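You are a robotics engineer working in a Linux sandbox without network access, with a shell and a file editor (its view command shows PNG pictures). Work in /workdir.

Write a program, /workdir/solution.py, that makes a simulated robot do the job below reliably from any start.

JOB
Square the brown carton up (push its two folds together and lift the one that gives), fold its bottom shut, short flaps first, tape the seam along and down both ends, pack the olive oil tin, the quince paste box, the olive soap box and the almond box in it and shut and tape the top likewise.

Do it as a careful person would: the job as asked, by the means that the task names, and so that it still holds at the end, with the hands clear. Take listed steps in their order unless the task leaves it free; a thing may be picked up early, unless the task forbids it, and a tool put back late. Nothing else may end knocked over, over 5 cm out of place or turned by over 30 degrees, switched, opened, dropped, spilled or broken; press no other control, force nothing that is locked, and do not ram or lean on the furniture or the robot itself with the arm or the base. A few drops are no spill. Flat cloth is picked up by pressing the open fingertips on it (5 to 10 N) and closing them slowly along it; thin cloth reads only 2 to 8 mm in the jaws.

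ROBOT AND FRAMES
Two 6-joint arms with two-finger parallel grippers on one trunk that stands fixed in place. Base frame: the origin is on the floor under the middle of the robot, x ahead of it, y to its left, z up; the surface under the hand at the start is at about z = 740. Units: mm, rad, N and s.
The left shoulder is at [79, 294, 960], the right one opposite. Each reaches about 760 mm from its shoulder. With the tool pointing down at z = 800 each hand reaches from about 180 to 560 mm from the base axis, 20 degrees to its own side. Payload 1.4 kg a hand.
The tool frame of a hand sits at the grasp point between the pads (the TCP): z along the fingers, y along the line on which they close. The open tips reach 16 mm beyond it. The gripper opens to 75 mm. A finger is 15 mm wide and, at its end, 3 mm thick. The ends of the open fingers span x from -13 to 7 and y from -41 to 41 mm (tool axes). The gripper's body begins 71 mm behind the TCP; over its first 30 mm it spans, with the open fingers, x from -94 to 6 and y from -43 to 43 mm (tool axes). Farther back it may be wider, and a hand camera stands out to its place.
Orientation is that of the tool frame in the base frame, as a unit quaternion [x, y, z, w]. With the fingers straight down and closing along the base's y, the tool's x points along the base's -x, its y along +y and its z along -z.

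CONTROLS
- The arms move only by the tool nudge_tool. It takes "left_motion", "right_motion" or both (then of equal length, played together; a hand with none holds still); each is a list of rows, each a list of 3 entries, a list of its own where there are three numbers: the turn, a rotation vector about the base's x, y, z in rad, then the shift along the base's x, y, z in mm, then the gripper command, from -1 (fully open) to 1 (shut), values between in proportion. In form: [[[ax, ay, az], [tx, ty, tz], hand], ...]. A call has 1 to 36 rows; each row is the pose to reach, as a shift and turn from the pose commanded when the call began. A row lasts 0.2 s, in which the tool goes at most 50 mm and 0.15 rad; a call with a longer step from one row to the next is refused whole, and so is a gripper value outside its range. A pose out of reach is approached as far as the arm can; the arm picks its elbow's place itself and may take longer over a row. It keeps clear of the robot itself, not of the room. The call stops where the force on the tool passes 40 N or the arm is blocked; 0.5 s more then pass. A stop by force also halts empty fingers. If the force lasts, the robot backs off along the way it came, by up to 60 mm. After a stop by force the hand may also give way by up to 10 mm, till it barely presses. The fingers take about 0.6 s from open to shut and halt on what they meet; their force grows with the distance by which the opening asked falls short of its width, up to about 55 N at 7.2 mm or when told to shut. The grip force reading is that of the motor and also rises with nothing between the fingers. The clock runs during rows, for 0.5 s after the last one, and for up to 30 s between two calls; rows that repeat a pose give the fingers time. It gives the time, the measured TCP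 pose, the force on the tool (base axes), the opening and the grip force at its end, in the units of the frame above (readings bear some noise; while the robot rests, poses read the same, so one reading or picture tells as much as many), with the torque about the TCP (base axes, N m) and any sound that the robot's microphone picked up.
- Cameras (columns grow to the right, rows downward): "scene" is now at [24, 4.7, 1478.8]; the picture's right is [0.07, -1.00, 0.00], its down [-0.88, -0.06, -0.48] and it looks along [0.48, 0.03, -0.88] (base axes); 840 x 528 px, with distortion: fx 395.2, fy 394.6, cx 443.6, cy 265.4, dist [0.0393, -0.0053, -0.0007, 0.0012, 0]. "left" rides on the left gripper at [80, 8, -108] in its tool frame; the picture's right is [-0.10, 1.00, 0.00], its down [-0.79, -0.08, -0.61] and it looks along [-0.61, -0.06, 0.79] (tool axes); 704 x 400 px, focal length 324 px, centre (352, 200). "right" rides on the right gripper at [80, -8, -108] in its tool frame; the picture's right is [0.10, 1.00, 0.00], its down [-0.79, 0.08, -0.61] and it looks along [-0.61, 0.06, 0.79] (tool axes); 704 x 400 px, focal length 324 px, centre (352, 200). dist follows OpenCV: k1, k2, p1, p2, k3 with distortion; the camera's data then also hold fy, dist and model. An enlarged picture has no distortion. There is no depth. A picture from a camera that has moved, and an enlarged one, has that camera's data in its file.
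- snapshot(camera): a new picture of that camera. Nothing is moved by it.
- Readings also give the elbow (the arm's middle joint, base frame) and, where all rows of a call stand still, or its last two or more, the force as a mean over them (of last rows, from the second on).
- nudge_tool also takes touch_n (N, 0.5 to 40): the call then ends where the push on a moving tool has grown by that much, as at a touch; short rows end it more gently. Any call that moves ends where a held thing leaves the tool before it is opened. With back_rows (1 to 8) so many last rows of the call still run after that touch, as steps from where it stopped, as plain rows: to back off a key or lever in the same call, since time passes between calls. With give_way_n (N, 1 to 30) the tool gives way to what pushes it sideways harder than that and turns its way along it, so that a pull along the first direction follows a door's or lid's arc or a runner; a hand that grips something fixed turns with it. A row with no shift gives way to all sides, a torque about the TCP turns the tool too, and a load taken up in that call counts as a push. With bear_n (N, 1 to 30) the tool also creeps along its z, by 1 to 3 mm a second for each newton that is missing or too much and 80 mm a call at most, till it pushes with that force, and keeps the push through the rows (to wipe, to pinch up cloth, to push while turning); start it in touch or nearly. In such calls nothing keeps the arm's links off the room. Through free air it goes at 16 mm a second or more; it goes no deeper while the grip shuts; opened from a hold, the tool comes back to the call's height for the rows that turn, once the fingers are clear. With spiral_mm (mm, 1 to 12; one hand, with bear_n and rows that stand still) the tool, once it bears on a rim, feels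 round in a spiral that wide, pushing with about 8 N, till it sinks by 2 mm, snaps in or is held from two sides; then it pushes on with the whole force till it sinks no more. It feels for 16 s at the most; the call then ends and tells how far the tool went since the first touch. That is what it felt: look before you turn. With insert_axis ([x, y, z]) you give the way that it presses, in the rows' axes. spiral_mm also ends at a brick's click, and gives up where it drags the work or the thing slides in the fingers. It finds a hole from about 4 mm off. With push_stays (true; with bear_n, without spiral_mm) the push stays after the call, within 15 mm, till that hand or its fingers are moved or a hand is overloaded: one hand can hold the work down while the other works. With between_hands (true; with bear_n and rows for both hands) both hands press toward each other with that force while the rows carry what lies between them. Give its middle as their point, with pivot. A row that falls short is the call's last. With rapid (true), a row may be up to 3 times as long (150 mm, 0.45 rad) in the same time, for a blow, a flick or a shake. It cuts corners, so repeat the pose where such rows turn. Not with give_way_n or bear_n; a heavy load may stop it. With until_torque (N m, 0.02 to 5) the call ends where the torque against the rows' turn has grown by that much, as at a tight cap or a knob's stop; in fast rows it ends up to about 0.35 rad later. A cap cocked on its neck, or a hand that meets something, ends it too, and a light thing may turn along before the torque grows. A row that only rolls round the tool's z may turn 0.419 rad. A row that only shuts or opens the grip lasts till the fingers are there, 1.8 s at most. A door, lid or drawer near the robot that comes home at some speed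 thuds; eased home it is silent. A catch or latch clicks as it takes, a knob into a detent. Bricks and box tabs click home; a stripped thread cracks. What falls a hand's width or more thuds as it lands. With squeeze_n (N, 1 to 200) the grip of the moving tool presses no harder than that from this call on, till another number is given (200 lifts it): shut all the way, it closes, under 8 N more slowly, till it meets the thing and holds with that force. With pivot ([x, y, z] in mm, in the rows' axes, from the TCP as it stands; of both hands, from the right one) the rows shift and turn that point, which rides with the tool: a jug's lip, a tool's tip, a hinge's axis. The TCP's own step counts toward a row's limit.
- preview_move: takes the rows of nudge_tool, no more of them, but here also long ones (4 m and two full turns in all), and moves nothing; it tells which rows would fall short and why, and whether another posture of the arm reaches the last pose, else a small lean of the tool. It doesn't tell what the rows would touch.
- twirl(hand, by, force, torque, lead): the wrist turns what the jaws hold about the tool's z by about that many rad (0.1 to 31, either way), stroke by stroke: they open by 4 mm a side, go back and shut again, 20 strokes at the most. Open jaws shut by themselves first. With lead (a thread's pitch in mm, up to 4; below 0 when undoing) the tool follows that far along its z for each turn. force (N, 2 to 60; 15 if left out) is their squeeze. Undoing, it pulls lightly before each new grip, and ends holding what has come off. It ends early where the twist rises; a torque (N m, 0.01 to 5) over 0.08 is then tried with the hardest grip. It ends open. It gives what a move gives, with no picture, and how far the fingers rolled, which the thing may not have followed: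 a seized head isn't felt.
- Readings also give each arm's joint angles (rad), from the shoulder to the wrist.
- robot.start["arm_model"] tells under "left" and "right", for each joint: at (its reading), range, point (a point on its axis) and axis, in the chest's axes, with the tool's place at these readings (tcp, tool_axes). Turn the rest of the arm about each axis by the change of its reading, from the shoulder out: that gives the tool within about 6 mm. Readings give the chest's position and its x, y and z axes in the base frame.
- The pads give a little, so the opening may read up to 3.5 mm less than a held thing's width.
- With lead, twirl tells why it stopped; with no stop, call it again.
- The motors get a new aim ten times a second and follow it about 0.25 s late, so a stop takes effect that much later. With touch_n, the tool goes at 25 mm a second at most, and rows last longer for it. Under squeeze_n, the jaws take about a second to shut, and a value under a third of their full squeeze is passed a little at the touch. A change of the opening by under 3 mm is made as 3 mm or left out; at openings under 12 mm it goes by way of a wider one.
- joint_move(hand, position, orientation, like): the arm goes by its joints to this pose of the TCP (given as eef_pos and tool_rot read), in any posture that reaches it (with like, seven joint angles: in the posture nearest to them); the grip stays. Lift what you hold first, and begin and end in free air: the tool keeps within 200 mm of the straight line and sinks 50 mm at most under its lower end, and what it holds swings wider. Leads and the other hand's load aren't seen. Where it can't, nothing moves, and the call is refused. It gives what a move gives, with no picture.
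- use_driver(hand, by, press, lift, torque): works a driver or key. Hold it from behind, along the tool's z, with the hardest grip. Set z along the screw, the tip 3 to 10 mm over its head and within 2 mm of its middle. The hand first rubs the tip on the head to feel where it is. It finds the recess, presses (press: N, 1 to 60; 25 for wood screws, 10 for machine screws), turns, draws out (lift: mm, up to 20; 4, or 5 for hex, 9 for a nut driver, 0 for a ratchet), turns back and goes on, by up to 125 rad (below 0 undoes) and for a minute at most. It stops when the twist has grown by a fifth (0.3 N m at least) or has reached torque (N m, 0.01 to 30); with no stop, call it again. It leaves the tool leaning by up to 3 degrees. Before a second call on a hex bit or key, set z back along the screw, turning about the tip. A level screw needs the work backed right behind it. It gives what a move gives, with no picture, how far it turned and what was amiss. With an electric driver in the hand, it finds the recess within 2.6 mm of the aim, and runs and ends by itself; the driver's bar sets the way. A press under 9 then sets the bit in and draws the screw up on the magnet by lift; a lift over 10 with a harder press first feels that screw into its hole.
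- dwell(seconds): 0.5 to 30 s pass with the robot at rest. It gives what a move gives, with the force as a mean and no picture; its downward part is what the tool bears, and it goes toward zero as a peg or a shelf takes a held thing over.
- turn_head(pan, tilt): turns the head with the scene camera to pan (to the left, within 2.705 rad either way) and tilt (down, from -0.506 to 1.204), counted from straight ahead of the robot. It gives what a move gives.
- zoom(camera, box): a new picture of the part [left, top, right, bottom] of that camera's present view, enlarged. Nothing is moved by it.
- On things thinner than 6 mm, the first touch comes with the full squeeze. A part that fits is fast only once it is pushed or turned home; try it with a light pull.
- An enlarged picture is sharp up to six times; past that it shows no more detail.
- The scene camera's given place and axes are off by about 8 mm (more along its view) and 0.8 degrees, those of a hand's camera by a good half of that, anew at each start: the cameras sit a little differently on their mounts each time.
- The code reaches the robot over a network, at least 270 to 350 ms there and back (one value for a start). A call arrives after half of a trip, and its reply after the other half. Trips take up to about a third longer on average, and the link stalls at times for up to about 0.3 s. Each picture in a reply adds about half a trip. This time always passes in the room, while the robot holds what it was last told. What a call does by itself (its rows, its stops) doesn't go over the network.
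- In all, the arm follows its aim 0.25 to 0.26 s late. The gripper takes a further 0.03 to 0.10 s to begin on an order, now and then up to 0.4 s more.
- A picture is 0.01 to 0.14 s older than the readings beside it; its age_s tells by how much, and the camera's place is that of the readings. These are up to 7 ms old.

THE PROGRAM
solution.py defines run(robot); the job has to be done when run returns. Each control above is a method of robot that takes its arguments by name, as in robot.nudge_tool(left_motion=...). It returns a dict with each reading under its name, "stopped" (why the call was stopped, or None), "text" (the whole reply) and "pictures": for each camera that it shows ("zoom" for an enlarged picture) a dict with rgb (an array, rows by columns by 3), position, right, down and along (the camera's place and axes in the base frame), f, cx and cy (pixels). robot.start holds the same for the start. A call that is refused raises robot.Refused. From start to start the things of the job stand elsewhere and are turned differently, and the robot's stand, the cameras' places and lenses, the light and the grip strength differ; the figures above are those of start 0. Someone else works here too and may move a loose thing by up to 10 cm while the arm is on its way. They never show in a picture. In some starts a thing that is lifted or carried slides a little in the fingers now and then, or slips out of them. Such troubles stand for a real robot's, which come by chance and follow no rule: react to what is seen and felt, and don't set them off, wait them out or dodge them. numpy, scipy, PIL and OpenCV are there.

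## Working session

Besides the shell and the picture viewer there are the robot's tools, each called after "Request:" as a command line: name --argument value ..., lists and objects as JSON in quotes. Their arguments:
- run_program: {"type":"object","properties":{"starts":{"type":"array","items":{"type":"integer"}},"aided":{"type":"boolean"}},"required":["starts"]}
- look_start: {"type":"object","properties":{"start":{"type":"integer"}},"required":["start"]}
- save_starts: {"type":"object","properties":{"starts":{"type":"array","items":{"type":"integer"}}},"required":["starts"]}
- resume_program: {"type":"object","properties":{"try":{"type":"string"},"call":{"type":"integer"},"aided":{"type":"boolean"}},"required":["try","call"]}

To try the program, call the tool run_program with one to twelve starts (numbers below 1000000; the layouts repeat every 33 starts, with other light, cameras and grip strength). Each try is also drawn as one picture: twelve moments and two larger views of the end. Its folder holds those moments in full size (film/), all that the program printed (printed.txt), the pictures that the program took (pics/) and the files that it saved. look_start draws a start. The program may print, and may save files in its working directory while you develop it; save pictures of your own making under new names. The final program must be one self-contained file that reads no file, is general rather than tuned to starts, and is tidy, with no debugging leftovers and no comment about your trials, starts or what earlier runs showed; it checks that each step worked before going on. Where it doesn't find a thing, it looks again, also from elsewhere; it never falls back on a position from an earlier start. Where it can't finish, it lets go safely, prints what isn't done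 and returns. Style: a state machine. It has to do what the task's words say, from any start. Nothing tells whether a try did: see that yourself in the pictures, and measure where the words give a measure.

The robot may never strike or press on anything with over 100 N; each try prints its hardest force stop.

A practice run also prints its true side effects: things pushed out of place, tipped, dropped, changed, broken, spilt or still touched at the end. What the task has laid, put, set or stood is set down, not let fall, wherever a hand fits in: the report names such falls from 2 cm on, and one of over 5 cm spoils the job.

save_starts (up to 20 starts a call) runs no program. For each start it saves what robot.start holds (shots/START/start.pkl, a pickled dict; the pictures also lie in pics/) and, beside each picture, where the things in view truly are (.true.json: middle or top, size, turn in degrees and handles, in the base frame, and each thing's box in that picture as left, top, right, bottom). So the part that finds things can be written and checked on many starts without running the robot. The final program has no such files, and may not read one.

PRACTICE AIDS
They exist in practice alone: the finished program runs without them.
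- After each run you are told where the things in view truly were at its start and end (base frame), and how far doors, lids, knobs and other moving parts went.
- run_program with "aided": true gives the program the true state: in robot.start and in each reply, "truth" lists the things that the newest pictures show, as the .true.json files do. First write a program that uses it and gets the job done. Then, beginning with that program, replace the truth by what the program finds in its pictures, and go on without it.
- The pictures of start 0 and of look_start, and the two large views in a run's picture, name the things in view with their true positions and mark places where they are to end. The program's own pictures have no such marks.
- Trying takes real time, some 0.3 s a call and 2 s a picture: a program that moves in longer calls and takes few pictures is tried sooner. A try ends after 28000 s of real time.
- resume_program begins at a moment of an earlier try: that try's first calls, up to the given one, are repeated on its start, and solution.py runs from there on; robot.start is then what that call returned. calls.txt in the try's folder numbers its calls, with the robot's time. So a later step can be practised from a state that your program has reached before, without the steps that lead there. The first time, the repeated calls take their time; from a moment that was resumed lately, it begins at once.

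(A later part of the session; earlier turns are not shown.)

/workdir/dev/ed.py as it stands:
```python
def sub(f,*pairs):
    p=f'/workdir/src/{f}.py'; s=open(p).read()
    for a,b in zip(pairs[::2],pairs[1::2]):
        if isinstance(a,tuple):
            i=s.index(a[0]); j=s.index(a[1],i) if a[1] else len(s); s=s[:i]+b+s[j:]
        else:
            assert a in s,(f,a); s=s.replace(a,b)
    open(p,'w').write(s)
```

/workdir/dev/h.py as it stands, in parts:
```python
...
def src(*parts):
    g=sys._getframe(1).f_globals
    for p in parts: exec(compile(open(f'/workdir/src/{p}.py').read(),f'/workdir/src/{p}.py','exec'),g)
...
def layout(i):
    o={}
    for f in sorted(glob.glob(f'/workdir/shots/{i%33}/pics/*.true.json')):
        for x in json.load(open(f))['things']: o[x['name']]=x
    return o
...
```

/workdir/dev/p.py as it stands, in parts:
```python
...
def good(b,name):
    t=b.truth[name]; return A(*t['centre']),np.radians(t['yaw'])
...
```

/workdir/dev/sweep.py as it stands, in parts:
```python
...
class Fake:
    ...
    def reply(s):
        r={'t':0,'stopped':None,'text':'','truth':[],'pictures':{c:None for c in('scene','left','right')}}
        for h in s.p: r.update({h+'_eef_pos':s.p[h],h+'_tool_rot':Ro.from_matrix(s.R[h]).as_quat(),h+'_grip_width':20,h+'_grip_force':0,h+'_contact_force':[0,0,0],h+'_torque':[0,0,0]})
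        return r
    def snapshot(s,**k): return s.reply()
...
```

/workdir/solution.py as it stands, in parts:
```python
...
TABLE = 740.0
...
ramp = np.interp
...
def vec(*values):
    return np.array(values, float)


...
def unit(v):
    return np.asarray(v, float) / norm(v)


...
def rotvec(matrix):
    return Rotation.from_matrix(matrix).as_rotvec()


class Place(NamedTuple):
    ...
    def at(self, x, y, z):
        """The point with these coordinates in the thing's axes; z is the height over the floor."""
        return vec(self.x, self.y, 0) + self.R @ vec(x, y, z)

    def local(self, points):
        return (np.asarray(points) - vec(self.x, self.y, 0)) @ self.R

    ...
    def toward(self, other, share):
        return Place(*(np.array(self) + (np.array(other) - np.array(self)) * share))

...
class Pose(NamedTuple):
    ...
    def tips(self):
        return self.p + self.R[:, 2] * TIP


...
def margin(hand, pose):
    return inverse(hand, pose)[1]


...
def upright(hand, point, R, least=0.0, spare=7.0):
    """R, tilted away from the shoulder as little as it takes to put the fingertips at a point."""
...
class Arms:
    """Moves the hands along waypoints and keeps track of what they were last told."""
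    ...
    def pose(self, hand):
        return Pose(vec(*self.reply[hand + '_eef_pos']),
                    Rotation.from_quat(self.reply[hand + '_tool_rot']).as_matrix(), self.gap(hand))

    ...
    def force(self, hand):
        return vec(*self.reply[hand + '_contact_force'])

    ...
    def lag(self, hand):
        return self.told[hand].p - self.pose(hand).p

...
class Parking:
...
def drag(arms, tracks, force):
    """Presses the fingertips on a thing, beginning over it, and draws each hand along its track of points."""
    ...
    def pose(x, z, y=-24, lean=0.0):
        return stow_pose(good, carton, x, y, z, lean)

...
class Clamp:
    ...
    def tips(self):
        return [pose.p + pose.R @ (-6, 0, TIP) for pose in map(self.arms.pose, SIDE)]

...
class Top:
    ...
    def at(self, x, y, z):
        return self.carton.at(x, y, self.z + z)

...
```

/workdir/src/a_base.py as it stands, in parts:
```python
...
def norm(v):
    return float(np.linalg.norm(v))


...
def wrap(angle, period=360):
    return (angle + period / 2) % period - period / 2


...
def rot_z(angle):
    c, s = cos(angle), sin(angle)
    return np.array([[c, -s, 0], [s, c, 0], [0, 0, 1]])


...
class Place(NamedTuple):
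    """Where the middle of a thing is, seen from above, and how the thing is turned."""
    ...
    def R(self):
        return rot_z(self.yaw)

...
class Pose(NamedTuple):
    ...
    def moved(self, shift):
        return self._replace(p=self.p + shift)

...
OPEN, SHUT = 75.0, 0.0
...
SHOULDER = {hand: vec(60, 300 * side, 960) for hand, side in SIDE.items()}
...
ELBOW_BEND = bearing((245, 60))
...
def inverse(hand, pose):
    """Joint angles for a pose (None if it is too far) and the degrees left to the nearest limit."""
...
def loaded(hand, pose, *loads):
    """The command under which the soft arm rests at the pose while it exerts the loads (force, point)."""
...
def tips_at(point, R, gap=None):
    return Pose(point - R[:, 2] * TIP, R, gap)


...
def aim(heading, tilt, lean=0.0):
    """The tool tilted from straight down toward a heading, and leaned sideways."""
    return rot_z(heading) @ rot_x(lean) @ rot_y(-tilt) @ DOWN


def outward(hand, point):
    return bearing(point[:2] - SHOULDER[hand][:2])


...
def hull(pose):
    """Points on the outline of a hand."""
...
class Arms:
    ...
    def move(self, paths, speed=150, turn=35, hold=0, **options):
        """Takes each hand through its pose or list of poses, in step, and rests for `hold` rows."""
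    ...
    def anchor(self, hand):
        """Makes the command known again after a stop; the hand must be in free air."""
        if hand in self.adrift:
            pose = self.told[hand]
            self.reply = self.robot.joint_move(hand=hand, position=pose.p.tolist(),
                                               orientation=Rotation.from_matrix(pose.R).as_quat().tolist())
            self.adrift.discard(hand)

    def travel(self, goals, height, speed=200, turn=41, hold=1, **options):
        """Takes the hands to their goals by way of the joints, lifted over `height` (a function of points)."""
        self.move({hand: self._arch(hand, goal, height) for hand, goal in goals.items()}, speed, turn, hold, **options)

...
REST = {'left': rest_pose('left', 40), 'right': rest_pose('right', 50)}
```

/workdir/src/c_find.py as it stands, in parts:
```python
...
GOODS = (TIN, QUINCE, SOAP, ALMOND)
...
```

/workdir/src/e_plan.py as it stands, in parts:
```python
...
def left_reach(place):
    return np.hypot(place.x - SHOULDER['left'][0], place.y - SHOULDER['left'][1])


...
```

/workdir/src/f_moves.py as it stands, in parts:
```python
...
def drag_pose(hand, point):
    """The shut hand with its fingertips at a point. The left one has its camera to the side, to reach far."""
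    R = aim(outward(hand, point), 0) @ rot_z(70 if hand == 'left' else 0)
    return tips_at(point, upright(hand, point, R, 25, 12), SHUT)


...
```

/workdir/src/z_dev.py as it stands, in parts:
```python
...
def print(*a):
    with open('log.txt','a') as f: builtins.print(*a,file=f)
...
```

View /workdir/m.png

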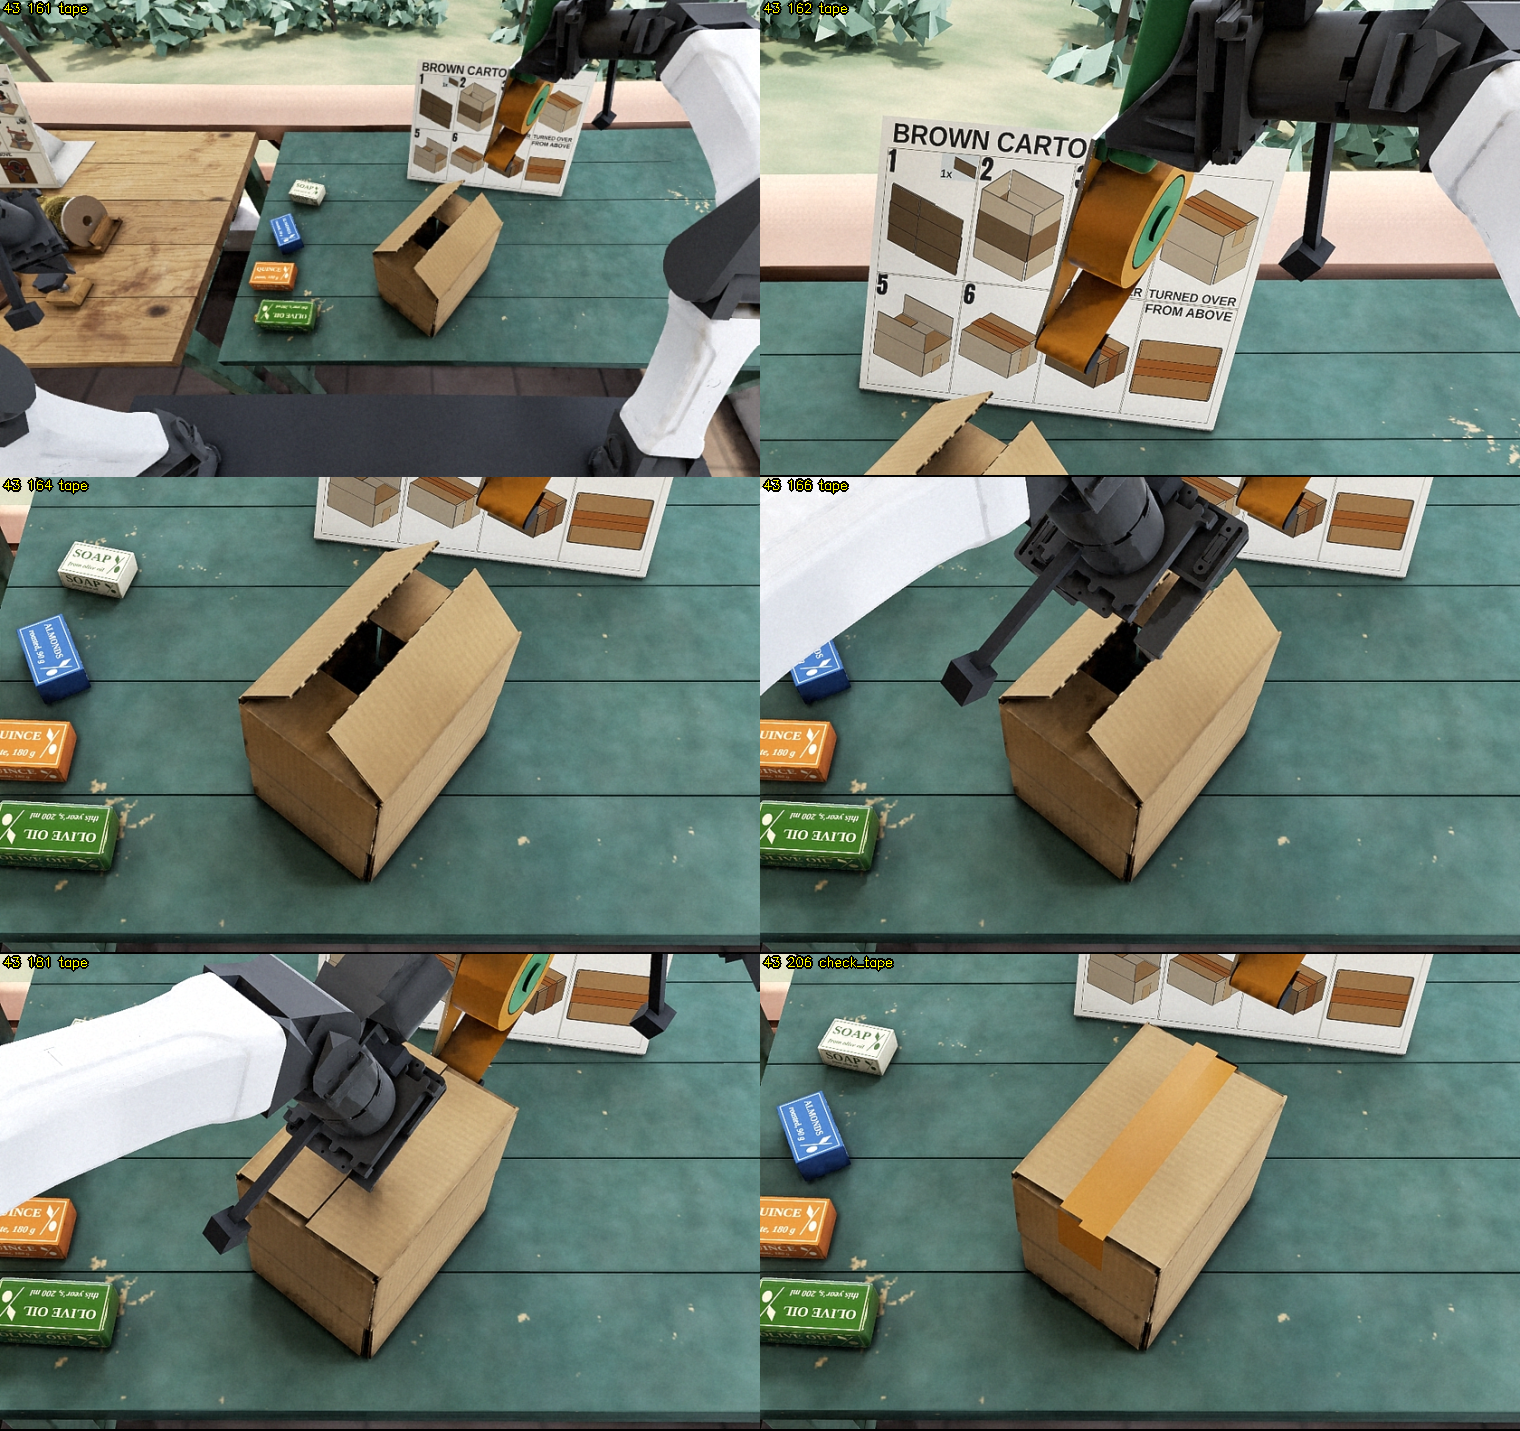

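```bash
cd /workdir && cat src/e_plan.py; ./lg 124_start44 12; ./lg 124_start45 100 'clear|pack' | head -20; grep -h 'shift.*drag' runs/1[12]*/log.txt | sort | uniq -c
```

```text
# ---------------------------------------------------------------------------------------------- making room

PACKING = Place(420, 12, 0)


class Patch(NamedTuple):
    """A rectangle on the table, or an array of them."""
    x: np.ndarray
    y: np.ndarray
    yaw: np.ndarray
    half_x: np.ndarray
    half_y: np.ndarray

    def extent(self, heading):
        return self.half_x * abs(cos(heading - self.yaw)) + self.half_y * abs(sin(heading - self.yaw))

    def gap(self, other):
        headings = (self.yaw, self.yaw + 90, other.yaw, other.yaw + 90)
        return np.max(np.broadcast_arrays(*(abs((other.x - self.x) * cos(h) + (other.y - self.y) * sin(h))
                                            - self.extent(h) - other.extent(h) for h in headings)), 0)

    def clear_of(self, others, room):
        return np.all([self.gap(other) > room for other in others], 0)


def good_patch(good, place):
    return Patch(*place, good.length / 2 + 2, good.width / 2)


def flat_patch(place):
    return Patch(*place, 126, 187)


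def left_reach(place):
    return np.hypot(place.x - SHOULDER['left'][0], place.y - SHOULDER['left'][1])


class Shift(NamedTuple):
    """One good is to be carried or, where the fingers can't take it, dragged to a place."""
    good: Good
    goal: Place
    carried: bool


class Parking:
    """Plans how the goods get out of the way of the work, to where the left hand can take them for packing.

    Its tests take a place or an array of places, and some millimetres to spare.
    """

    def __init__(self, corner, work, carton, tall):
        self.corner, self.carton, self.tall = corner, carton, tall
        self.work_area = [Patch(500, -320, 0, 500, 500), Patch(work.x - 5, work.y, 0, 105, 295)] if work else []
        self.rng = np.random.default_rng(0)
        self.shifts, self.expected = [], {}

    def parked(self, good, place, spare=0):
        return good_patch(good, place).clear_of(self.work_area, spare)

    def graspable(self, good, place, others, spare=0):
        reach = left_reach(place)
        return ((reach > 230 + spare) & (reach < 510 - spare) & Patch(*place, 36, 48).clear_of(others, spare)
                & Patch(*place, 105, 70).clear_of(self.tall, spare))

    def packable(self, good, place, others, spare=0):
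        carton = Patch(*PACKING, HALF_WIDE, HALF_LONG + 5)
        return self.graspable(good, place, others, spare) & Patch(*place, 105, 70).clear_of([carton], spare)

    def rim(self, good, place):
        """How far the middle half of a good is from the table's edges."""
        patch = good_patch(good, place)
        return np.minimum(place.x - self.corner[0] - patch.extent(0) / 2, self.corner[1] - place.y - patch.extent(90) / 2)

    def draggable(self, good, start, goal, others):
        way = np.degrees(np.arctan2(goal.y - start.y, goal.x - start.x))
        patch = good_patch(good, start)
        length = np.hypot(goal.x - start.x, goal.y - start.y) + patch.extent(way)
        lane = Patch(start.x + cos(way) * length / 2, start.y + sin(way) * length / 2, way, length / 2,
                     np.maximum(patch.extent(way + 90), good_patch(good, goal).extent(way + 90)))
        return lane.clear_of(others + [self.carton], 2) & (left_reach(goal) > 260) & (left_reach(goal) < 680)

    @staticmethod
    def others(good, places):
        return [good_patch(other, place) for other, place in places.items() if other != good]

    def some_shift(self, good, places, count=400):
        """A shift of a good to a place that is picked by chance among the useful ones."""
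        start, others = places[good], self.others(good, places)
        carried = bool(self.graspable(good, start, others)) and self.rng.random() < 0.85
        x, y = self.rng.uniform(self.corner[0], 700, count), self.rng.uniform(-50, self.corner[1], count)
        swing = np.degrees(np.arctan2(y - SHOULDER['left'][1], x - SHOULDER['left'][0])) - outward('left', start.xy)
        goals = Place(x, y, self.rng.choice([90, 90, 90, 0, 45, 135], count) if carried else start.yaw + swing)
        spare = 6 if carried else 14
        graspable = self.graspable(good, goals, others, spare)
        rim = self.rim(good, goals)
        possible = ((rim > 18) & good_patch(good, goals).clear_of(others + [self.carton], 6 + spare)
                    & (graspable if carried else self.draggable(good, start, goals, others)))
        worth = (2 * self.parked(good, goals, spare) + 0.8 * graspable + 0.4 * self.packable(good, goals, others, spare)
                 + self.rng.uniform(0, 0.5) * rise(rim, 20, 70) + self.rng.normal(0, 0.002, 2) @ np.array(goals[:2]))
        if not possible.any():
            return None
        best = np.argmax(np.where(possible, worth, -np.inf))
        return Shift(good, Place(*(float(values[best]) for values in goals)), carried)

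    def unready(self, places, spare=0):
        """The goods that are in the way, or the next one to be packed if it can't be taken."""
        first = next(good for good in GOODS if good in places)
        return ([good for good, place in places.items() if not self.parked(good, place, spare)]
                or [first][:not self.packable(first, places[first], self.others(first, places), spare)])

    def later_shifts(self, places):
        places, count = dict(places), 0
        for good in [good for good in GOODS if good in places]:
            count += not self.packable(good, places[good], self.others(good, places), 3)
            del places[good]
        return count

    def plan(self, places, tries=150):
        """The shortest series of shifts that was found."""
        best, lowest = None, np.inf
        for attempt in range(8 * tries):
            now, shifts, cost = dict(places), [], 0.0
            while (unready := self.unready(now, 5)) and cost + len(unready) < min(lowest, 14):
                choice = unready if self.rng.random() < 0.85 else list(now)
                shift = self.some_shift(choice[self.rng.integers(len(choice))], now)
                if shift:
                    cost += ((1 if shift.carried else 1.2) + norm(shift.goal.xy - now[shift.good].xy) / 2000
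                             + 0.5 * rise(self.rim(shift.good, shift.goal), 60, 20))
                    now[shift.good] = shift.goal
                    shifts.append(shift)
                elif self.rng.random() < 0.2:
                    break
            if not unready and (cost := cost + 1.2 * self.later_shifts(now)) < lowest:
                best, lowest = shifts, cost
            if best is not None and attempt >= tries:
                return best
        raise Trouble('there is no room to put the goods aside')

    def next_shift(self, places):
        """What to do next, or None if all is ready. A plan is kept as long as the goods lie as it expects."""
        if not self.unready(places):
            return None
        if not (self.shifts and all(place.near(self.expected[good], 10, 12) for good, place in places.items())):
            self.shifts, self.expected = self.plan(places), dict(places)
        shift = self.shifts.pop(0)
        self.expected[shift.good] = shift.goal
        return shift


def flat_route(start, goal, far, right):
    """Places that lead the flat carton toward a goal, with its edges kept short of `far` and left of `right`."""
    goal = goal._replace(yaw=start.yaw + np.clip(goal.yaw - start.yaw, -48, 48))
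    route = [start.toward(goal, share) for share in np.linspace(0.15, 1, 7)]
    return [Place(min(place.x, far - flat_patch(place).extent(0)), max(place.y, right + flat_patch(place).extent(90)),
                  place.yaw) for place in route]
== 124_start44
[0] survey | flat [545 -170 26] g0.84
[14] clear | shift quince paste box carry [526 316 120] [383 476 90]
[26] clear | shift almond box drag [604 163 -6] [511 479 30]
[36] clear | shift olive soap box drag [742 59 57] [459 369 86] | >> 44 stopped in row 5 (left hand): the arm was blocked  |!! clear: stopped in row 5 (left hand): the arm was blocked 
[50] clear | shift olive soap box drag [742 59 57] [551 311 78] | >> 58 stopped in row 7 (left hand): the force on the tool passed its limit at 40 N  |!! clear: stopped in row 7 (left hand): the force on the tool p
[64] clear | olive soap box [711 79 -126] err [9.2 5.4 0 ] g0.00 tilt90 BAD | shift olive soap box drag [720 84 234] [552 305 253] | olive soap box [711 79 -126] err [8 1.6 -22.5] g0.63 tilt90 BAD | >> 71 stopped in row 4 (left hand): the arm was blocked  |!! clear: stopped in row 4 (left hand): the arm was blocked  |!! ValueErr
== 124_start45
[14] clear | shift almond box drag [659 97 143] [564 271 159]
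[23] clear | shift quince paste box drag [518 136 48] [343 275 63]
[33] clear | shift olive oil tin carry [368 -98 18] [454 270 90]
[46] clear | olive oil tin [455 271 91] err [-2.7 0.1 6.5] g0.00 tilt0 BAD | shift almond box carry [569 268 156] [555 244 90]
[59] clear | olive oil tin [455 271 91] err [-0.9 0.1 5.8] g0.00 tilt0 BAD | shift olive soap box drag [678 -46 7] [688 241 31]
[71] clear | shift olive soap box drag [678 -45 4] [687 237 28] | >> 80 stopped in row 7 (left hand): the force on the tool passed its limit at 75 N  |!! clear: stopped in row 7 (left hand): the force on the tool p
[86] clear | olive soap box [680 -13 -169] err [-89.2 369.9 -11.8] g0.00 tilt90 BAD
[350] pack | [442 -8 1] g0.89 ltf=-0
[359] pack | [410 26 -1] g0.88 ltf=-0  | olive soap box [680 6 167] err [-92 351.2 13 ] g0.00 tilt90 BAD | olive oil tin [455 271 91] err [-7.7 -4.2 2 ] g0.60 tilt0 BAD
[376] pack | [410 26 -1] g0.89 ltf=-0  | olive soap box [680 6 167] err [-90.5 351.5 13 ] g0.00 tilt90 BAD
[393] pack | [412 28 -2] g0.87 ltf=-0  | olive soap box [680 6 167] err [-90.5 351.5 13 ] g0.00 tilt90 BAD | shift olive soap box drag [590 358 0] [348 277 -11] | olive soap box [680 6 167] err [-91.4 348.8 13 ] g0.56 tilt90 BAD
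[405] pack | [412 28 -2] g0.87 ltf=-0  | olive soap box [680 6 167] err [-89.2 351.5 13 ] g0.00 tilt90 BAD | shift olive soap box drag [591 358 0] [350 278 -11] | olive soap box [680 6 167] err [-93.9 349 12.2] g0.56 tilt90 BAD
[417] pack | [412 28 -2] g0.87 ltf=-0  | olive soap box [680 6 167] err [-89.2 350.9 12.2] g0.00 tilt90 BAD | shift olive soap box drag [591 357 -1] [351 279 -11] | olive soap box [680 6 167] err [-93.2 349 13 ] g0.56 tilt90 BAD
[429] pack | [412 28 -2] g0.87 ltf=-0  | olive soap box [680 6 167] err [-89.2 350.9 11.5] g0.00 tilt90 BAD | shift olive soap box drag [591 357 -2] [352 281 -11] | olive soap box [680 6 167] err [-93.9 349 12.2] g0.56 tilt90 BAD
[441] pack | [412 28 -2] g0.87 ltf=-0  | olive soap box [680 6 167] err [-89.2 350.9 12.2] g0.00 tilt90 BAD | shift olive soap box drag [591 357 -1] [347 279 -11] | olive soap box [680 6 167] err [-93.2 349 13 ] g0.56 tilt90 BAD
[453] pack | [412 28 -2] g0.87 ltf=-0  | olive soap box [680 6 167] err [-92.4 350.2 10 ] g0.00 tilt90 BAD | shift olive soap box drag [588 356 -3] [349 281 -13] | olive soap box [680 6 167] err [-93.5 348.8 13 ] g0.55 tilt90 BAD
[465] pack |!! ValueError: loop
      1     shift almond box drag [564. 131.  15.] [419. 304.  34.]
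      1     shift almond box drag [578.  -0.   8.] [449.   1.  -0.]
      1     shift almond box drag [580.  -0.   6.] [700. 241.  31.]
      1     shift almond box drag [581. 114. 123.] [694. 292. 142.]
      1     shift almond box drag [604. 163.  -6.] [511. 479.  30.]
      1     shift almond box drag [620. -86. 112.] [694. 246. 142.]
      1     shift almond box drag [635. 277. 171.] [555. 280. 171.]
      1     shift almond box drag [645. 124.  10.] [551. 294.  26.]
      1     shift almond box drag [659.  97. 143.] [564. 271. 159.]
      1     shift almond box drag [672. 268. -62.] [555. 278. -61.]
      1     shift almond box drag [677.  37.  24.] [555. 256.  42.]
      1     shift almond box drag [681.  37.  26.] [673. 245.  43.]
      1     shift almond box drag [694. 289. 141.] [556. 293. 141.]
      1     shift olive oil tin drag [394. -92.  15.] [446. 275.  61.]
      1     shift olive oil tin drag [394. -92.  16.] [346. 273.  60.]
      1     shift olive oil tin drag [397. -92.  79.] [402. -49.  82.]
      1     shift olive oil tin drag [500.  19.  66.] [549. 257.  94.]
      1     shift olive oil tin drag [526.   9.  27.] [409. -29.  16.]
      1     shift olive oil tin drag [685.   2.  66.] [461.  20.  62.]
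      1     shift olive oil tin drag [685.   4.  72.] [461.  20.  62.]
      1     shift olive oil tin drag [689.   0.  68.] [451.  23.  57.]
      1     shift olive oil tin drag [690.   0.  66.] [684.  47.  69.]
      1     shift olive soap box drag [444. -45.  39.] [697. 270.  78.]
      1     shift olive soap box drag [507. -51.  62.] [461. 299. 100.]
      1     shift olive soap box drag [543.  19.  76.] [555. 334. 111.]
      1     shift olive soap box drag [543. 126. 118.] [335. 267. 131.]
      1     shift olive soap box drag [558. 125. 121.] [667. 251. 136.]
      1     shift olive soap box drag [588. 356.  -3.] [349. 281. -13.]
      1     shift olive soap box drag [590. 358.   0.] [348. 277. -11.]
      1     shift olive soap box drag [591. 357.  -1.] [347. 279. -11.]
      1     shift olive soap box drag [591. 357.  -1.] [351. 279. -11.]
      1     shift olive soap box drag [591. 357.  -2.] [352. 281. -11.]
      1     shift olive soap box drag [591. 358.   0.] [350. 278. -11.]
      1     shift olive soap box drag [594.  14.  12.] [461. 298.  40.]
      1     shift olive soap box drag [594.  15.  12.] [461. 298.  40.]
      1     shift olive soap box drag [602. -83.   8.] [531. 150.  25.]
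      1     shift olive soap box drag [603. -84.   8.] [448.  40.   9.]
      1     shift olive soap box drag [621.  61. 148.] [510. 290. 170.]
      1     shift olive soap box drag [635. 111. 114.] [424. 272. 128.]
      1     shift olive soap box drag [651. 128.  78.] [695. 254.  91.]
      1     shift olive soap box drag [666. 104.   8.] [555. 292.  25.]
      1     shift olive soap box drag [670. 105.   8.] [555. 292.  24.]
      1     shift olive soap box drag [678. -45.   4.] [687. 237.  28.]
      1     shift olive soap box drag [678. -46.   7.] [688. 241.  31.]
      1     shift olive soap box drag [693. 256.  90.] [555. 278.  91.]
      1     shift olive soap box drag [720.  84. 234.] [552. 305. 253.]
      1     shift olive soap box drag [742.  59.  57.] [459. 369.  86.]
      1     shift olive soap box drag [742.  59.  57.] [551. 311.  78.]
      1     shift quince paste box drag [518. 136.  48.] [343. 275.  63.]
      1     shift quince paste box drag [548.  97.  21.] [686. 250.  39.]
      1     shift quince paste box drag [549.  98. 200.] [552. 280. 220.]
      1     shift quince paste box drag [634. 167.   0.] [430. 254.   6.]
      1     shift quince paste box drag [635. 168.  -1.] [689. 241.   7.]
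```

```bash
cd /workdir && cat > dev/t_k.py <<'E'
from h import *
src('a_base','b_pic','c_find','d_eyes','e_plan','f_moves','g_job')
o=[]
for i in range(33):
    L=layout(i)
    for g in GOODS:
        t=L.get(g.name)
        if t:
            p=Place(*t['centre'][:2],t['yaw']); r=left_reach(p)
            if r>640: o.append((round(r),i,g.name.split()[-2],round(p.x),round(p.y),round(wrap(p.yaw-outward('left',p.xy),180)),round(np.hypot(p.x-60,p.y+300))))
print(*sorted(o,reverse=True),sep='\n')
for r in (560,600,640,680,700,710,725):
    pt=SHOULDER['left']+rot_z(-20)@X*r; pt[2]=770; p=drag_pose('left',pt); F=8*min(1,560/norm(pt-SHOULDER['left'])); c=loaded('left',p,(-Z*F,pt))
    print(r,'tilt',round(np.degrees(np.arccos(-p.R[2,2]))),inverse('left',p)[0],round(F,1),c.p-p.p,'lowest',np.sort(hull(p)[:,2])[:6],hull(p)[:18,2].min().round())
E
cd dev; python3 t_k.py; cd ..; sed -n '36,46p;72,82p' runs/124_start44/calls.txt | tr '\n' ' '; ./sh 124_start44 3 500 40-41 50-56 64-65 124_start45:64-65 71-78 86-87
```

```text
(724, 11, 'soap', 742, 58, 78, 770)
(720, 32, 'almond', 676, -72, 33, 657)
(717, 17, 'almond', 625, -142, -28, 587)
(711, 16, 'almond', 715, 23, 69, 730)
(710, 12, 'soap', 679, -47, 34, 669)
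(698, 1, 'oil', 690, -1, -86, 697)
(686, 28, 'soap', 676, -3, 85, 684)
(679, 13, 'almond', 619, -86, -31, 599)
(673, 2, 'almond', 680, 38, 48, 706)
(672, 15, 'almond', 669, 17, 9, 687)
(666, 23, 'almond', 696, 103, 33, 753)
(665, 2, 'soap', 603, -84, 44, 584)
(649, 30, 'soap', 687, 134, -37, 763)
(649, 20, 'almond', 703, 215, -60, 824)
(641, 30, 'almond', 700, 265, 68, 854)
560 tilt 25 [ 24.8  55.1  72.6  27.4  92.  -65.7] 7.6 [-35.3  10.2 -41.2] lowest [767.8 770.2 770.7 773.1 785.1 792. ] 874.0
600 tilt 25 [ 24.4  66.2  50.9  38.   91.9 -66. ] 7.1 [-33.2   9.4 -43.6] lowest [767.8 770.2 770.7 773.1 785.1 792. ] 874.0
640 tilt 29 [ 24.2  78.3  28.2  44.6  92.  -66.3] 6.7 [-33.1   9.6 -48.2] lowest [767.5 770.2 770.8 773.5 783.6 791.7] 868.0
680 tilt 39 [ 24.1  81.   27.9  32.2  92.6 -66.8] 6.3 [-36.1  11.5 -56.8] lowest [766.7 770.3 771.  774.6 779.5 790.7] 853.0
700 tilt 45 [ 24.1  81.8  30.2  23.1  92.9 -67.1] 6.2 [-37.   12.3 -61.9] lowest [766.3 770.3 771.2 775.1 776.9 787.4] 842.0
710 tilt 48 [ 24.   83.   29.8  19.3  93.  -67.3] 6.1 [-37.1  12.5 -64.5] lowest [766.1 770.3 771.2 775.4 775.5 784.9] 836.0
725 tilt 53 [ 24.   85.   29.4  12.6  93.2 -67.6] 6.0 [-36.8  12.8 -68.6] lowest [765.8 770.3 771.3 773.3 775.8 780.7] 826.0
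36 74.1 s nudge_tool 37 77.6 s nudge_tool 38 77.9 s snapshot 39 78.6 s zoom 40 86.1 s nudge_tool 41 86.4 s zoom 42 88.2 s nudge_tool 43 90.3 s nudge_tool 44 92.6 s nudge_tool 45 94.5 s nudge_tool 46 96.3 s nudge_tool 72 158.5 s nudge_tool 73 160.4 s nudge_tool 74 166.2 s nudge_tool 75 167.4 s joint_move 76 170.8 s nudge_tool 77 171.9 s joint_move 78 172.2 s snapshot 
```

View /workdir/m.png

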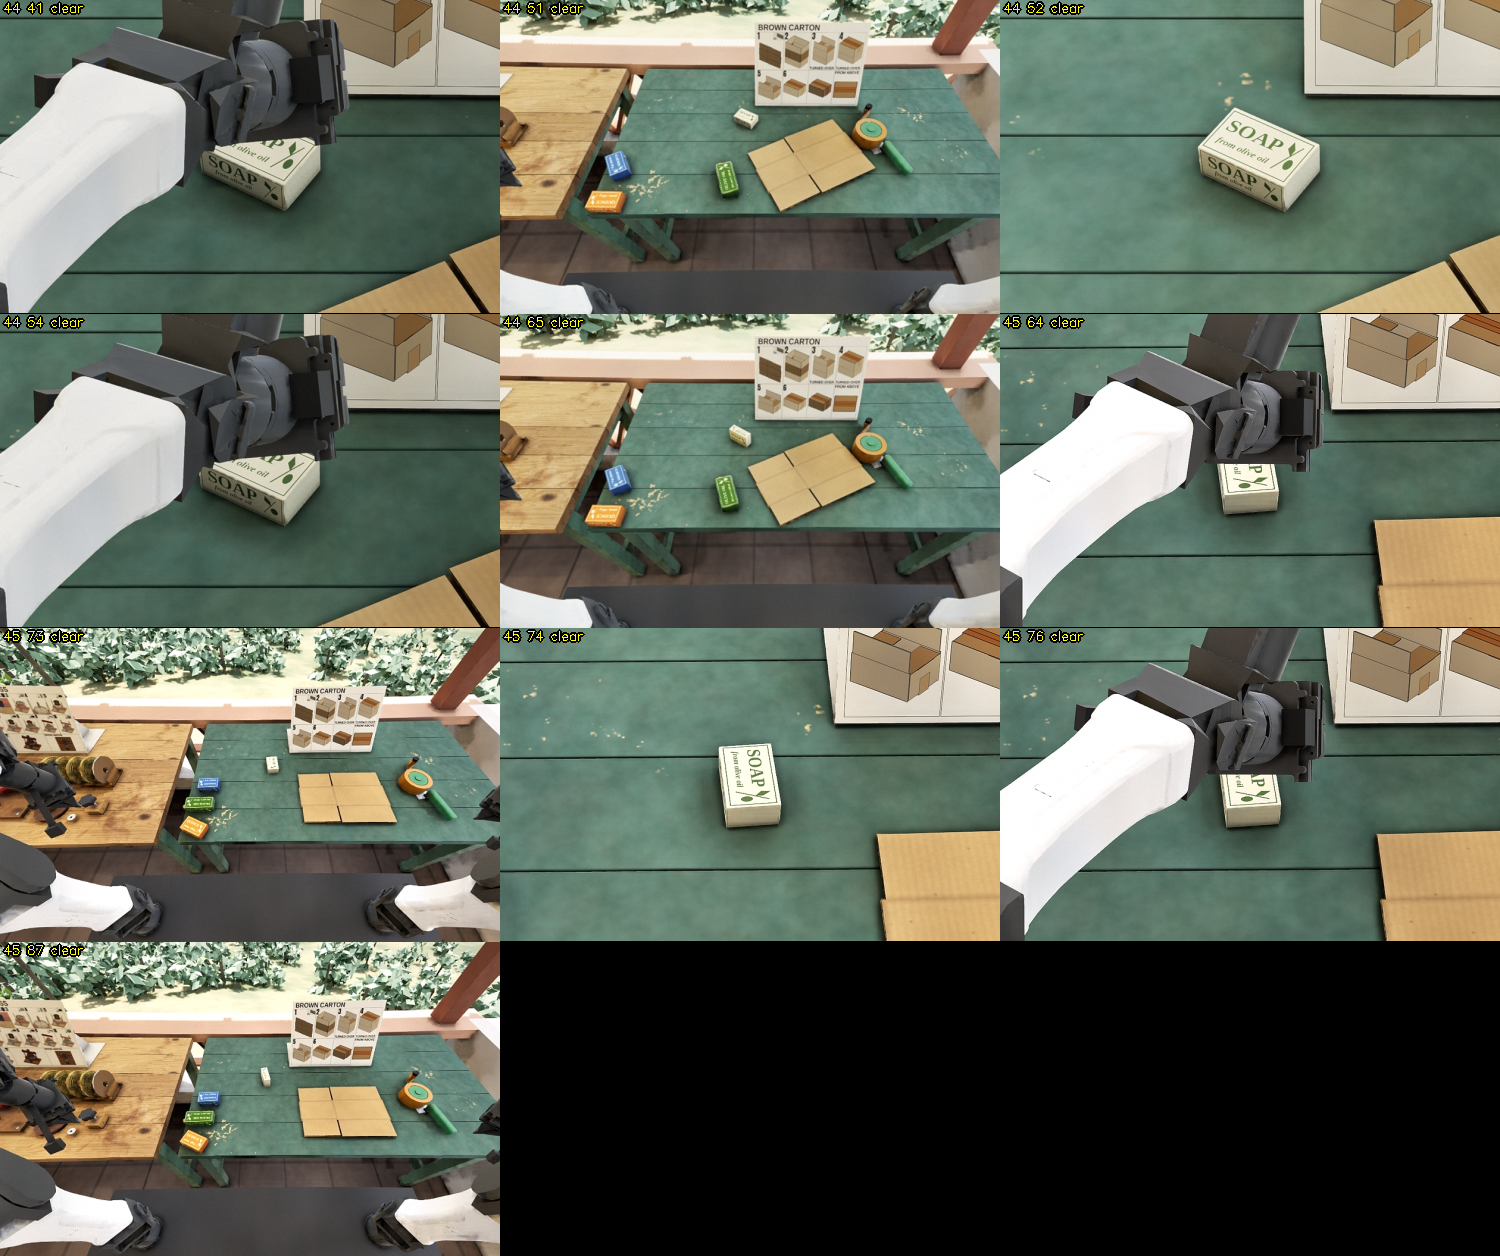

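```bash
cd /workdir && cat > dev/t_k.py <<'E'
from h import *
src('a_base','b_pic','c_find','d_eyes','e_plan','f_moves','g_job')
for roll in (0,25,45,70):
  for r in (600,640,670,690,712):
    pt=SHOULDER['left']+rot_z(-20)@X*r; pt[2]=770; o=''
    for bend in (20,30,40):
      for t in range(10,85):
        p=tips_at(pt,aim(-20,t)@rot_z(roll),SHUT); q,m=inverse('left',p)
        if q is not None and q[2]-ELBOW_BEND>bend: break
      else: o+=' | -'; continue
      c=loaded('left',p,(-Z*5,pt)); H=hull(p); o+=f' | b{bend} t{t} body{H[H[:,0]<pt[0]-35][:,2].min()-740:.0f} lag{norm(c.p-p.p):.0f} cb{inverse("left",c)[0][2]-ELBOW_BEND:.0f}'
    print(roll,r,o)
E
cd dev; python3 t_k.py; grep -n "nudge" ../runs/124_start44/calls.txt | sed -n '1,3p'; grep -B1 -A1 -h '>> 44\|>> 58\|>> 71' ../runs/124_start44/log.txt | cut -c1-200
```

```text
0 600  | b20 t27 body92 lag36 cb24 | b30 t29 body87 lag38 cb32 | b40 t32 body65 lag40 cb42
0 640  | b20 t36 body63 lag45 cb23 | b30 t38 body62 lag46 cb32 | b40 t42 body53 lag49 cb43
0 670  | b20 t43 body50 lag52 cb22 | b30 t46 body42 lag54 cb33 | b40 t50 body31 lag57 cb43
0 690  | b20 t49 body34 lag58 cb25 | b30 t51 body28 lag59 cb32 | b40 t56 body15 lag62 cb43
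0 712  | b20 t55 body17 lag63 cb23 | b30 t58 body9 lag65 cb32 | b40 t63 body-4 lag68 cb42
25 600  | b20 t26 body65 lag36 cb23 | b30 t28 body63 lag37 cb32 | b40 t31 body62 lag40 cb41
25 640  | b20 t35 body59 lag45 cb22 | b30 t38 body57 lag47 cb34 | b40 t41 body54 lag49 cb43
25 670  | b20 t43 body48 lag53 cb25 | b30 t45 body43 lag54 cb32 | b40 t49 body31 lag57 cb43
25 690  | b20 t48 body34 lag57 cb24 | b30 t51 body26 lag59 cb34 | b40 t55 body15 lag62 cb43
25 712  | b20 t55 body15 lag64 cb25 | b30 t58 body7 lag65 cb33 | b40 t63 body-7 lag68 cb43
45 600  | b20 t24 body64 lag36 cb21 | b30 t27 body62 lag38 cb34 | b40 t30 body60 lag40 cb43
45 640  | b20 t34 body57 lag45 cb25 | b30 t36 body56 lag47 cb33 | b40 t39 body54 lag49 cb42
45 670  | b20 t41 body52 lag52 cb23 | b30 t44 body50 lag54 cb34 | b40 t47 body45 lag56 cb42
45 690  | b20 t46 body48 lag57 cb22 | b30 t49 body40 lag59 cb32 | b40 t53 body29 lag61 cb42
45 712  | b20 t53 body29 lag63 cb23 | b30 t56 body21 lag65 cb32 | b40 t62 body6 lag68 cb43
70 600  | b20 t21 body90 lag37 cb23 | b30 t23 body88 lag38 cb32 | b40 t27 body61 lag41 cb44
70 640  | b20 t30 body59 lag45 cb22 | b30 t33 body57 lag47 cb34 | b40 t36 body55 lag49 cb42
70 670  | b20 t38 body53 lag53 cb24 | b30 t40 body51 lag54 cb31 | b40 t44 body48 lag56 cb42
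70 690  | b20 t43 body49 lag57 cb22 | b30 t46 body47 lag59 cb32 | b40 t50 body43 lag61 cb41
70 712  | b20 t50 body43 lag63 cb23 | b30 t53 body41 lag65 cb32 | b40 t59 body35 lag68 cb42
1:1 5.8 s nudge_tool
17:17 28.8 s nudge_tool
19:19 31.0 s nudge_tool
    shift olive soap box drag [742.  59.  57.] [459. 369.  86.]
   >> 44 stopped in row 5 (left hand): the arm was blocked (hand on something outside); the commanded pose is now the m
clear: stopped in row 5 (left hand): the arm was blocked (hand on something outside); the commanded pose is now the measured one
--
    shift olive soap box drag [742.  59.  57.] [551. 311.  78.]
   >> 58 stopped in row 7 (left hand): the force on the tool passed its limit at 40 N (the readings are from after the 
clear: stopped in row 7 (left hand): the force on the tool passed its limit at 40 N (the readings are from after the stop); the commanded pose is now the measured one
--
    olive soap box [ 711.   79. -126.] err [  8.    1.6 -22.5] g0.63 tilt90 BAD
   >> 71 stopped in row 4 (left hand): the arm was blocked (hand on something outside); the commanded pose is now the m
clear: stopped in row 4 (left hand): the arm was blocked (hand on something outside); the commanded pose is now the measured one
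```

```bash
cd /workdir && cat > dev/dtrace.py <<'E'
_am=Arms.move
def _m(s,paths,*a,**k):
    try: _am(s,paths,*a,**k)
    finally:
      if s.robot.tag in DT and 'left' in paths:
        p=s.pose('left'); print('  D',s.robot.n,p.tips.round(),'tilt',round(np.degrees(np.arccos(-p.R[2,2]))),'lag',s.lag('left').round(),round(np.degrees(norm(rotvec(s.told['left'].R@p.R.T)))),'F',s.force('left').round(),'bend',round(np.degrees(s.reply['left_joint angles'][3])-ELBOW_BEND))
Arms.move=_m
DT=('clear',)
E
cat > dev/x.py <<'E'
from ed import sub
sub('f_moves',("def drag_pose","def drag("),'''def drag_pose(hand, point):
    """The shut hand with its fingertips at a point, tilted so that the elbow stays bent and the pads' edges touch."""
    return tips_at(point, upright(hand, point, aim(outward(hand, point), 0) @ rot_z(15 * (hand == 'left')), 25, 12, 27), SHUT)


''')
sub('a_base',"def upright(hand, point, R, least=0.0, spare=7.0):","def upright(hand, point, R, least=0.0, spare=7.0, bend=0.0):",
"        if margin(hand, tips_at(point, tilted)) > spare:\n","        q, left = inverse(hand, tips_at(point, tilted))\n        if left > spare and q[2] > ELBOW_BEND + bend:\n")
sub('g_job',"            track = [start.toward(goal, share).at(0, 0, TABLE + good.height) for share in np.linspace(0, 1, 7)]\n",
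"""            nearer = start.local(SHOULDER['left'])[:2]
            spot = unit(nearer) * vec(good.length - 36, good.width - 36) / 2 * ramp(norm(nearer), [640, 700], [0, 1])
            track = [start.toward(goal, share).at(*spot, TABLE + good.height) for share in np.linspace(0, 1, 7)]
""")
E
cd dev && python3 x.py && cd .. && TR=1 ./dv fetch 124_start44 36 && cat dev/dtrace.py >> solution.py
```

```text
(no output)
```

Request:
resume_program --try "124_start44" --call 36 --aided true

```text
start 44: the program ran to its end; ended at 321 s after 100 calls; force stops 1, the hardest at 54 N; side effects: none; picture: runs/127_start44/film.png
truly, at the start (base frame, mm): brown carton middle [512.0, -103.0, 742.0], turned -64.0 degrees; olive oil tin middle [465.0, 112.0, 759.0], turned 16.0 degrees; brown carton inside top [472.0, -122.0, 818.0], turned -64.0 degrees; quince paste box middle [529.0, 317.0, 756.0], turned -58.0 degrees; olive soap box middle [742.0, 58.0, 755.0], turned -122.0 degrees; almond box middle [602.0, 164.0, 759.0], turned 173.0 degrees; brown carton left bottom flap middle [421.0, -108.0, 748.0], turned to 0.0 degrees (shut 90.0, open 0.0); brown carton front bottom flap middle [432.0, -142.0, 742.0], turned to 0.0 degrees (shut 90.0, open 0.0); brown carton left wall middle [497.0, -71.0, 748.0], turned to 2.0 degrees (shut 90.0, open 0.0); brown carton back bottom flap middle [498.0, -276.0, 751.0], turned to 0.0 degrees (shut 90.0, open 0.0); brown carton left top flap middle [574.0, -34.0, 748.0], turned to 0.0 degrees (shut 90.0, open 0.0); brown carton front top flap middle [592.0, -64.0, 742.0], turned to 0.0 degrees (shut 90.0, open 0.0); brown carton back wall middle [578.0, -238.0, 751.0], turned to 178.0 degrees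 (shut 90.0, open 0.0)
truly, at the end (base frame, mm): brown carton middle [512.0, -103.0, 742.0], turned -64.0 degrees; olive oil tin middle [442.0, 277.0, 759.0], turned 0.0 degrees; brown carton inside top [472.0, -122.0, 818.0], turned -64.0 degrees; quince paste box middle [386.0, 475.0, 756.0], turned 88.0 degrees; olive soap box middle [743.0, 58.0, 755.0], turned -122.0 degrees; almond box middle [515.0, 478.0, 759.0], turned -151.0 degrees; brown carton back bottom flap middle [498.0, -276.0, 751.0], turned to 0.0 degrees (shut 90.0, open 0.0)
truly, parts that move: brown carton left bottom flap turns from 90 (shut) to 0 (open) degrees: 0 at the start, 0 to 0 on the way, 0 at the end; brown carton front bottom flap turns from 90 (shut) to 0 (open) degrees: 0 at the start, 0 to 0 on the way, 0 at the end; brown carton left wall turns from 90 (shut) to 0 (open) degrees: 2 at the start, 2 to 2 on the way, 2 at the end; brown carton back bottom flap turns from 90 (shut) to 0 (open) degrees: 0 at the start, 0 to 0 on the way, 0 at the end; brown carton left top flap turns from 90 (shut) to 0 (open) degrees: 0 at the start, 0 to 0 on the way, 0 at the end; brown carton front top flap turns from 90 (shut) to 0 (open) degrees: 0 at the start, 0 to 0 on the way, 0 at the end; brown carton back wall turns from 90 (shut) to 0 (open) degrees: 178 at the start, 178 to 178 on the way, 178 at the end; brown carton back top flap turns from 90 (shut) to 0 (open) degrees: 0 at the start, 0 to 0 on the way, 0 at the end
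```

```bash
cd /workdir && ./tl 127 40
```

```text
== 127_start44
 D 96 [542 333 836] tilt 24 lag [2 0 9] 1 F [-0 -0 -2] bend 72
[96 t229] clear
 D 97 [321 517 995] tilt 25 lag [-3 -1 0] 1 F [1 0 0] bend 85
 shift olive oil tin carry [462 112 15] [434 277 0]
 D 100 [458 112 846] tilt 7 lag [1 -1 -3] 1 F [-3 2 0] bend 58
 D 102 [461 110 800] tilt 8 lag [-2 1 -7] 1 F [2 -1 0] bend 63
 D 103 [461 110 761] tilt 7 lag [-4 1 -7] 1 F [-0 -0 0] bend 66
 D 104 [460 111 758] tilt 8 lag [-3 1 -4] 1 F [-0 0 1] bend 66
 D 105 [454 113 809] tilt 6 lag [4 -2 14] 2 F [0 1 -4] bend 60
 D 106 [431 277 814] tilt 6 lag [2 -0 9] 1 F [2 -0 -3] bend 83
 D 107 [437 277 760] tilt 7 lag [-0 -1 -0] 0 F [1 -1 -1] bend 87
 D 108 [436 277 760] tilt 7 lag [0 -1 1] 0 F [0 -0 0] bend 87
 D 109 [430 278 824] tilt 6 lag [4 -1 7] 1 F [-1 0 -2] bend 83
[109 t258] clear
 D 110 [321 519 995] tilt 25 lag [-3 -2 0] 0 F [2 2 2] bend 85
 shift olive soap box drag [742 59 58] [549 352 83]
 D 113 [732 58 835] tilt 59 lag [1 1 -5] 0 F [-7 2 1] bend 30
 D 115 [734 58 794] tilt 58 lag [-1 0 -6] 0 F [-4 2 1] bend 28
 D 116 [736 56 778] tilt 59 lag [-21 9 -42] 7 F [-2 1 4] bend 28
 D 117 [736 57 776] tilt 59 lag [-42 15 -73] 13 F [1 -1 6] bend 29
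 D 118 [514 348 742] tilt 19 lag [-22 11 -7] 5 F [5 -1 1] bend 80
 D 119 [510 351 742] tilt 14 lag [5 7 -7] 2 F [-5 -2 2] bend 73
 D 120 [517 351 741] tilt 10 lag [22 3 -6] 5 F [-7 -1 5] bend 64
 D 121 [538 348 837] tilt 24 lag [2 0 8] 1 F [4 -0 -2] bend 73
[121 t288] clear
 D 122 [321 517 993] tilt 25 lag [-3 -0 2] 1 F [2 0 1] bend 86
 shift olive soap box drag [742 59 58] [563 326 80]
 D 125 [733 59 834] tilt 59 lag [0 -1 -4] 0 F [-5 1 0] bend 30
 D 127 [733 58 793] tilt 58 lag [0 -0 -5] 0 F [-9 4 1] bend 29
 D 128 [737 56 778] tilt 60 lag [-23 8 -42] 7 F [4 -1 3] bend 28
 D 129 [736 57 776] tilt 59 lag [-42 14 -73] 13 F [-2 -0 6] bend 29
 >> 130 stopped in row 5 (left hand): the force on the tool passed its limit at 54 N (the readings are from after the 
 D 130 [707 90 751] tilt 48 lag [0 0 0] 0 F [-2 -0 1] bend 31
clear: stopped in row 5 (left hand): the force on the tool passed its limit at 54 N (the readings are from after the stop); the commanded pose is now the measured one
 D 131 [707 93 751] tilt 48 lag [-0 -2 -1] 0 F [-2 0 0] bend 31
 D 132 [684 100 804] tilt 47 lag [1 -3 11] 1 F [9 -3 -1] bend 43
 D 133 [317 519 991] tilt 24 lag [1 -3 4] 1 F [1 2 1] bend 86
 ^^^^^^^^^^^^^^^^^^^^^^^^^^^^
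ValueError: troubles
```

```bash
cd /workdir && cat src/a_base.py > solution.py && cat >> solution.py <<'E'
np.set_printoptions(suppress=True,precision=1)
def run(robot):
    a=Arms(robot)
    def box():
        r=robot.snapshot(camera='scene'); t=r['truth']; t=t if isinstance(t,list) else t['things']
        return next((vec(*x['centre']) for x in t if x['name']=='olive oil tin'),None)
    H=lambda p: np.full(len(p),TABLE+70)
    a.travel(dict(REST),H); b=box(); sign=1; home=b.copy()
    for tilt,roll,gap in ((45,70,0),(52,70,0),(45,112,0),(52,112,0),(52,90,0),(45,15,0),(55,0,20),(55,12,70),(55,25,70),(55,40,55),(55,-25,70)):
        h=outward('left',b); R=aim(h,tilt)@rot_z(roll); top=b+Z*19
        off=R[:,1]*gap/2*np.sign(R[2,1])*(abs(roll)>1)
        way=rot_z(h)@Y*30; way*=-1 if way@(b-home)>0 else 1
        def p(pt,f=0,pull=0): return loaded('left',tips_at(pt-off,R,gap),(-Z*f+pull*f*unit(way),pt))
        try:
            a.travel({'left':p(top+Z*25)},H); a.move({'left':p(top+Z*15)},hold=1); lag=a.lag('left')
            a.move({'left':[p(top-Z*3).moved(lag),p(top,5)]},speed=50,hold=1); t0=a.pose('left').tips
            a.move({'left':[p(top+way*.6,5,.2)]},speed=40,hold=1); t1=a.pose('left').tips
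            a.move({'left':[p(top+way*.6),p(top+way*.6+Z*70)]},speed=80)
        except Trouble as e: print(e); a.move({'left':a.told['left'].moved(Z*80)})
        a.travel({'left':REST['left']},H); a.anchor('left'); c=box()
        print(tilt,roll,gap,'z',round(t0[2]+off[2]-top[2]),'tips',t1-t0,'box',c-b); b=c
E
python3 -c "
import sys; sys.path.insert(0,'dev')
from h import *
src('a_base')
for i in range(33):
    L=layout(i); t=L['olive oil tin']; c=vec(*t['centre'])
    o=[np.hypot(*(vec(*L[n]['centre'])-c)[:2]) for n in ('quince paste box','olive soap box','almond box') if n in L]
    r=np.hypot(c[0]-60,c[1]-300)
    if r>500: print(i,c,round(r),round(wrap(t['yaw']-outward('left',c),180)),np.round(o))"
```

```text
1 [690.  -1. 759.] 698 -86 [176. 209. 110.]
2 [391. -94. 759.] 515 67 [248. 212. 318.]
4 [398. -88. 759.] 515 -51 [160. 268. 169.]
7 [524.   6. 759.] 549 58 [158. 176. 172.]
12 [ 365. -101.  759.] 504 71 [284. 319. 353.]
17 [617. 110. 759.] 589 -5 [189. 146. 252.]
25 [456. -47. 759.] 527 52 [138. 188. 299.]
32 [464. -78. 759.] 553 -25 [192. 109. 212.]
```

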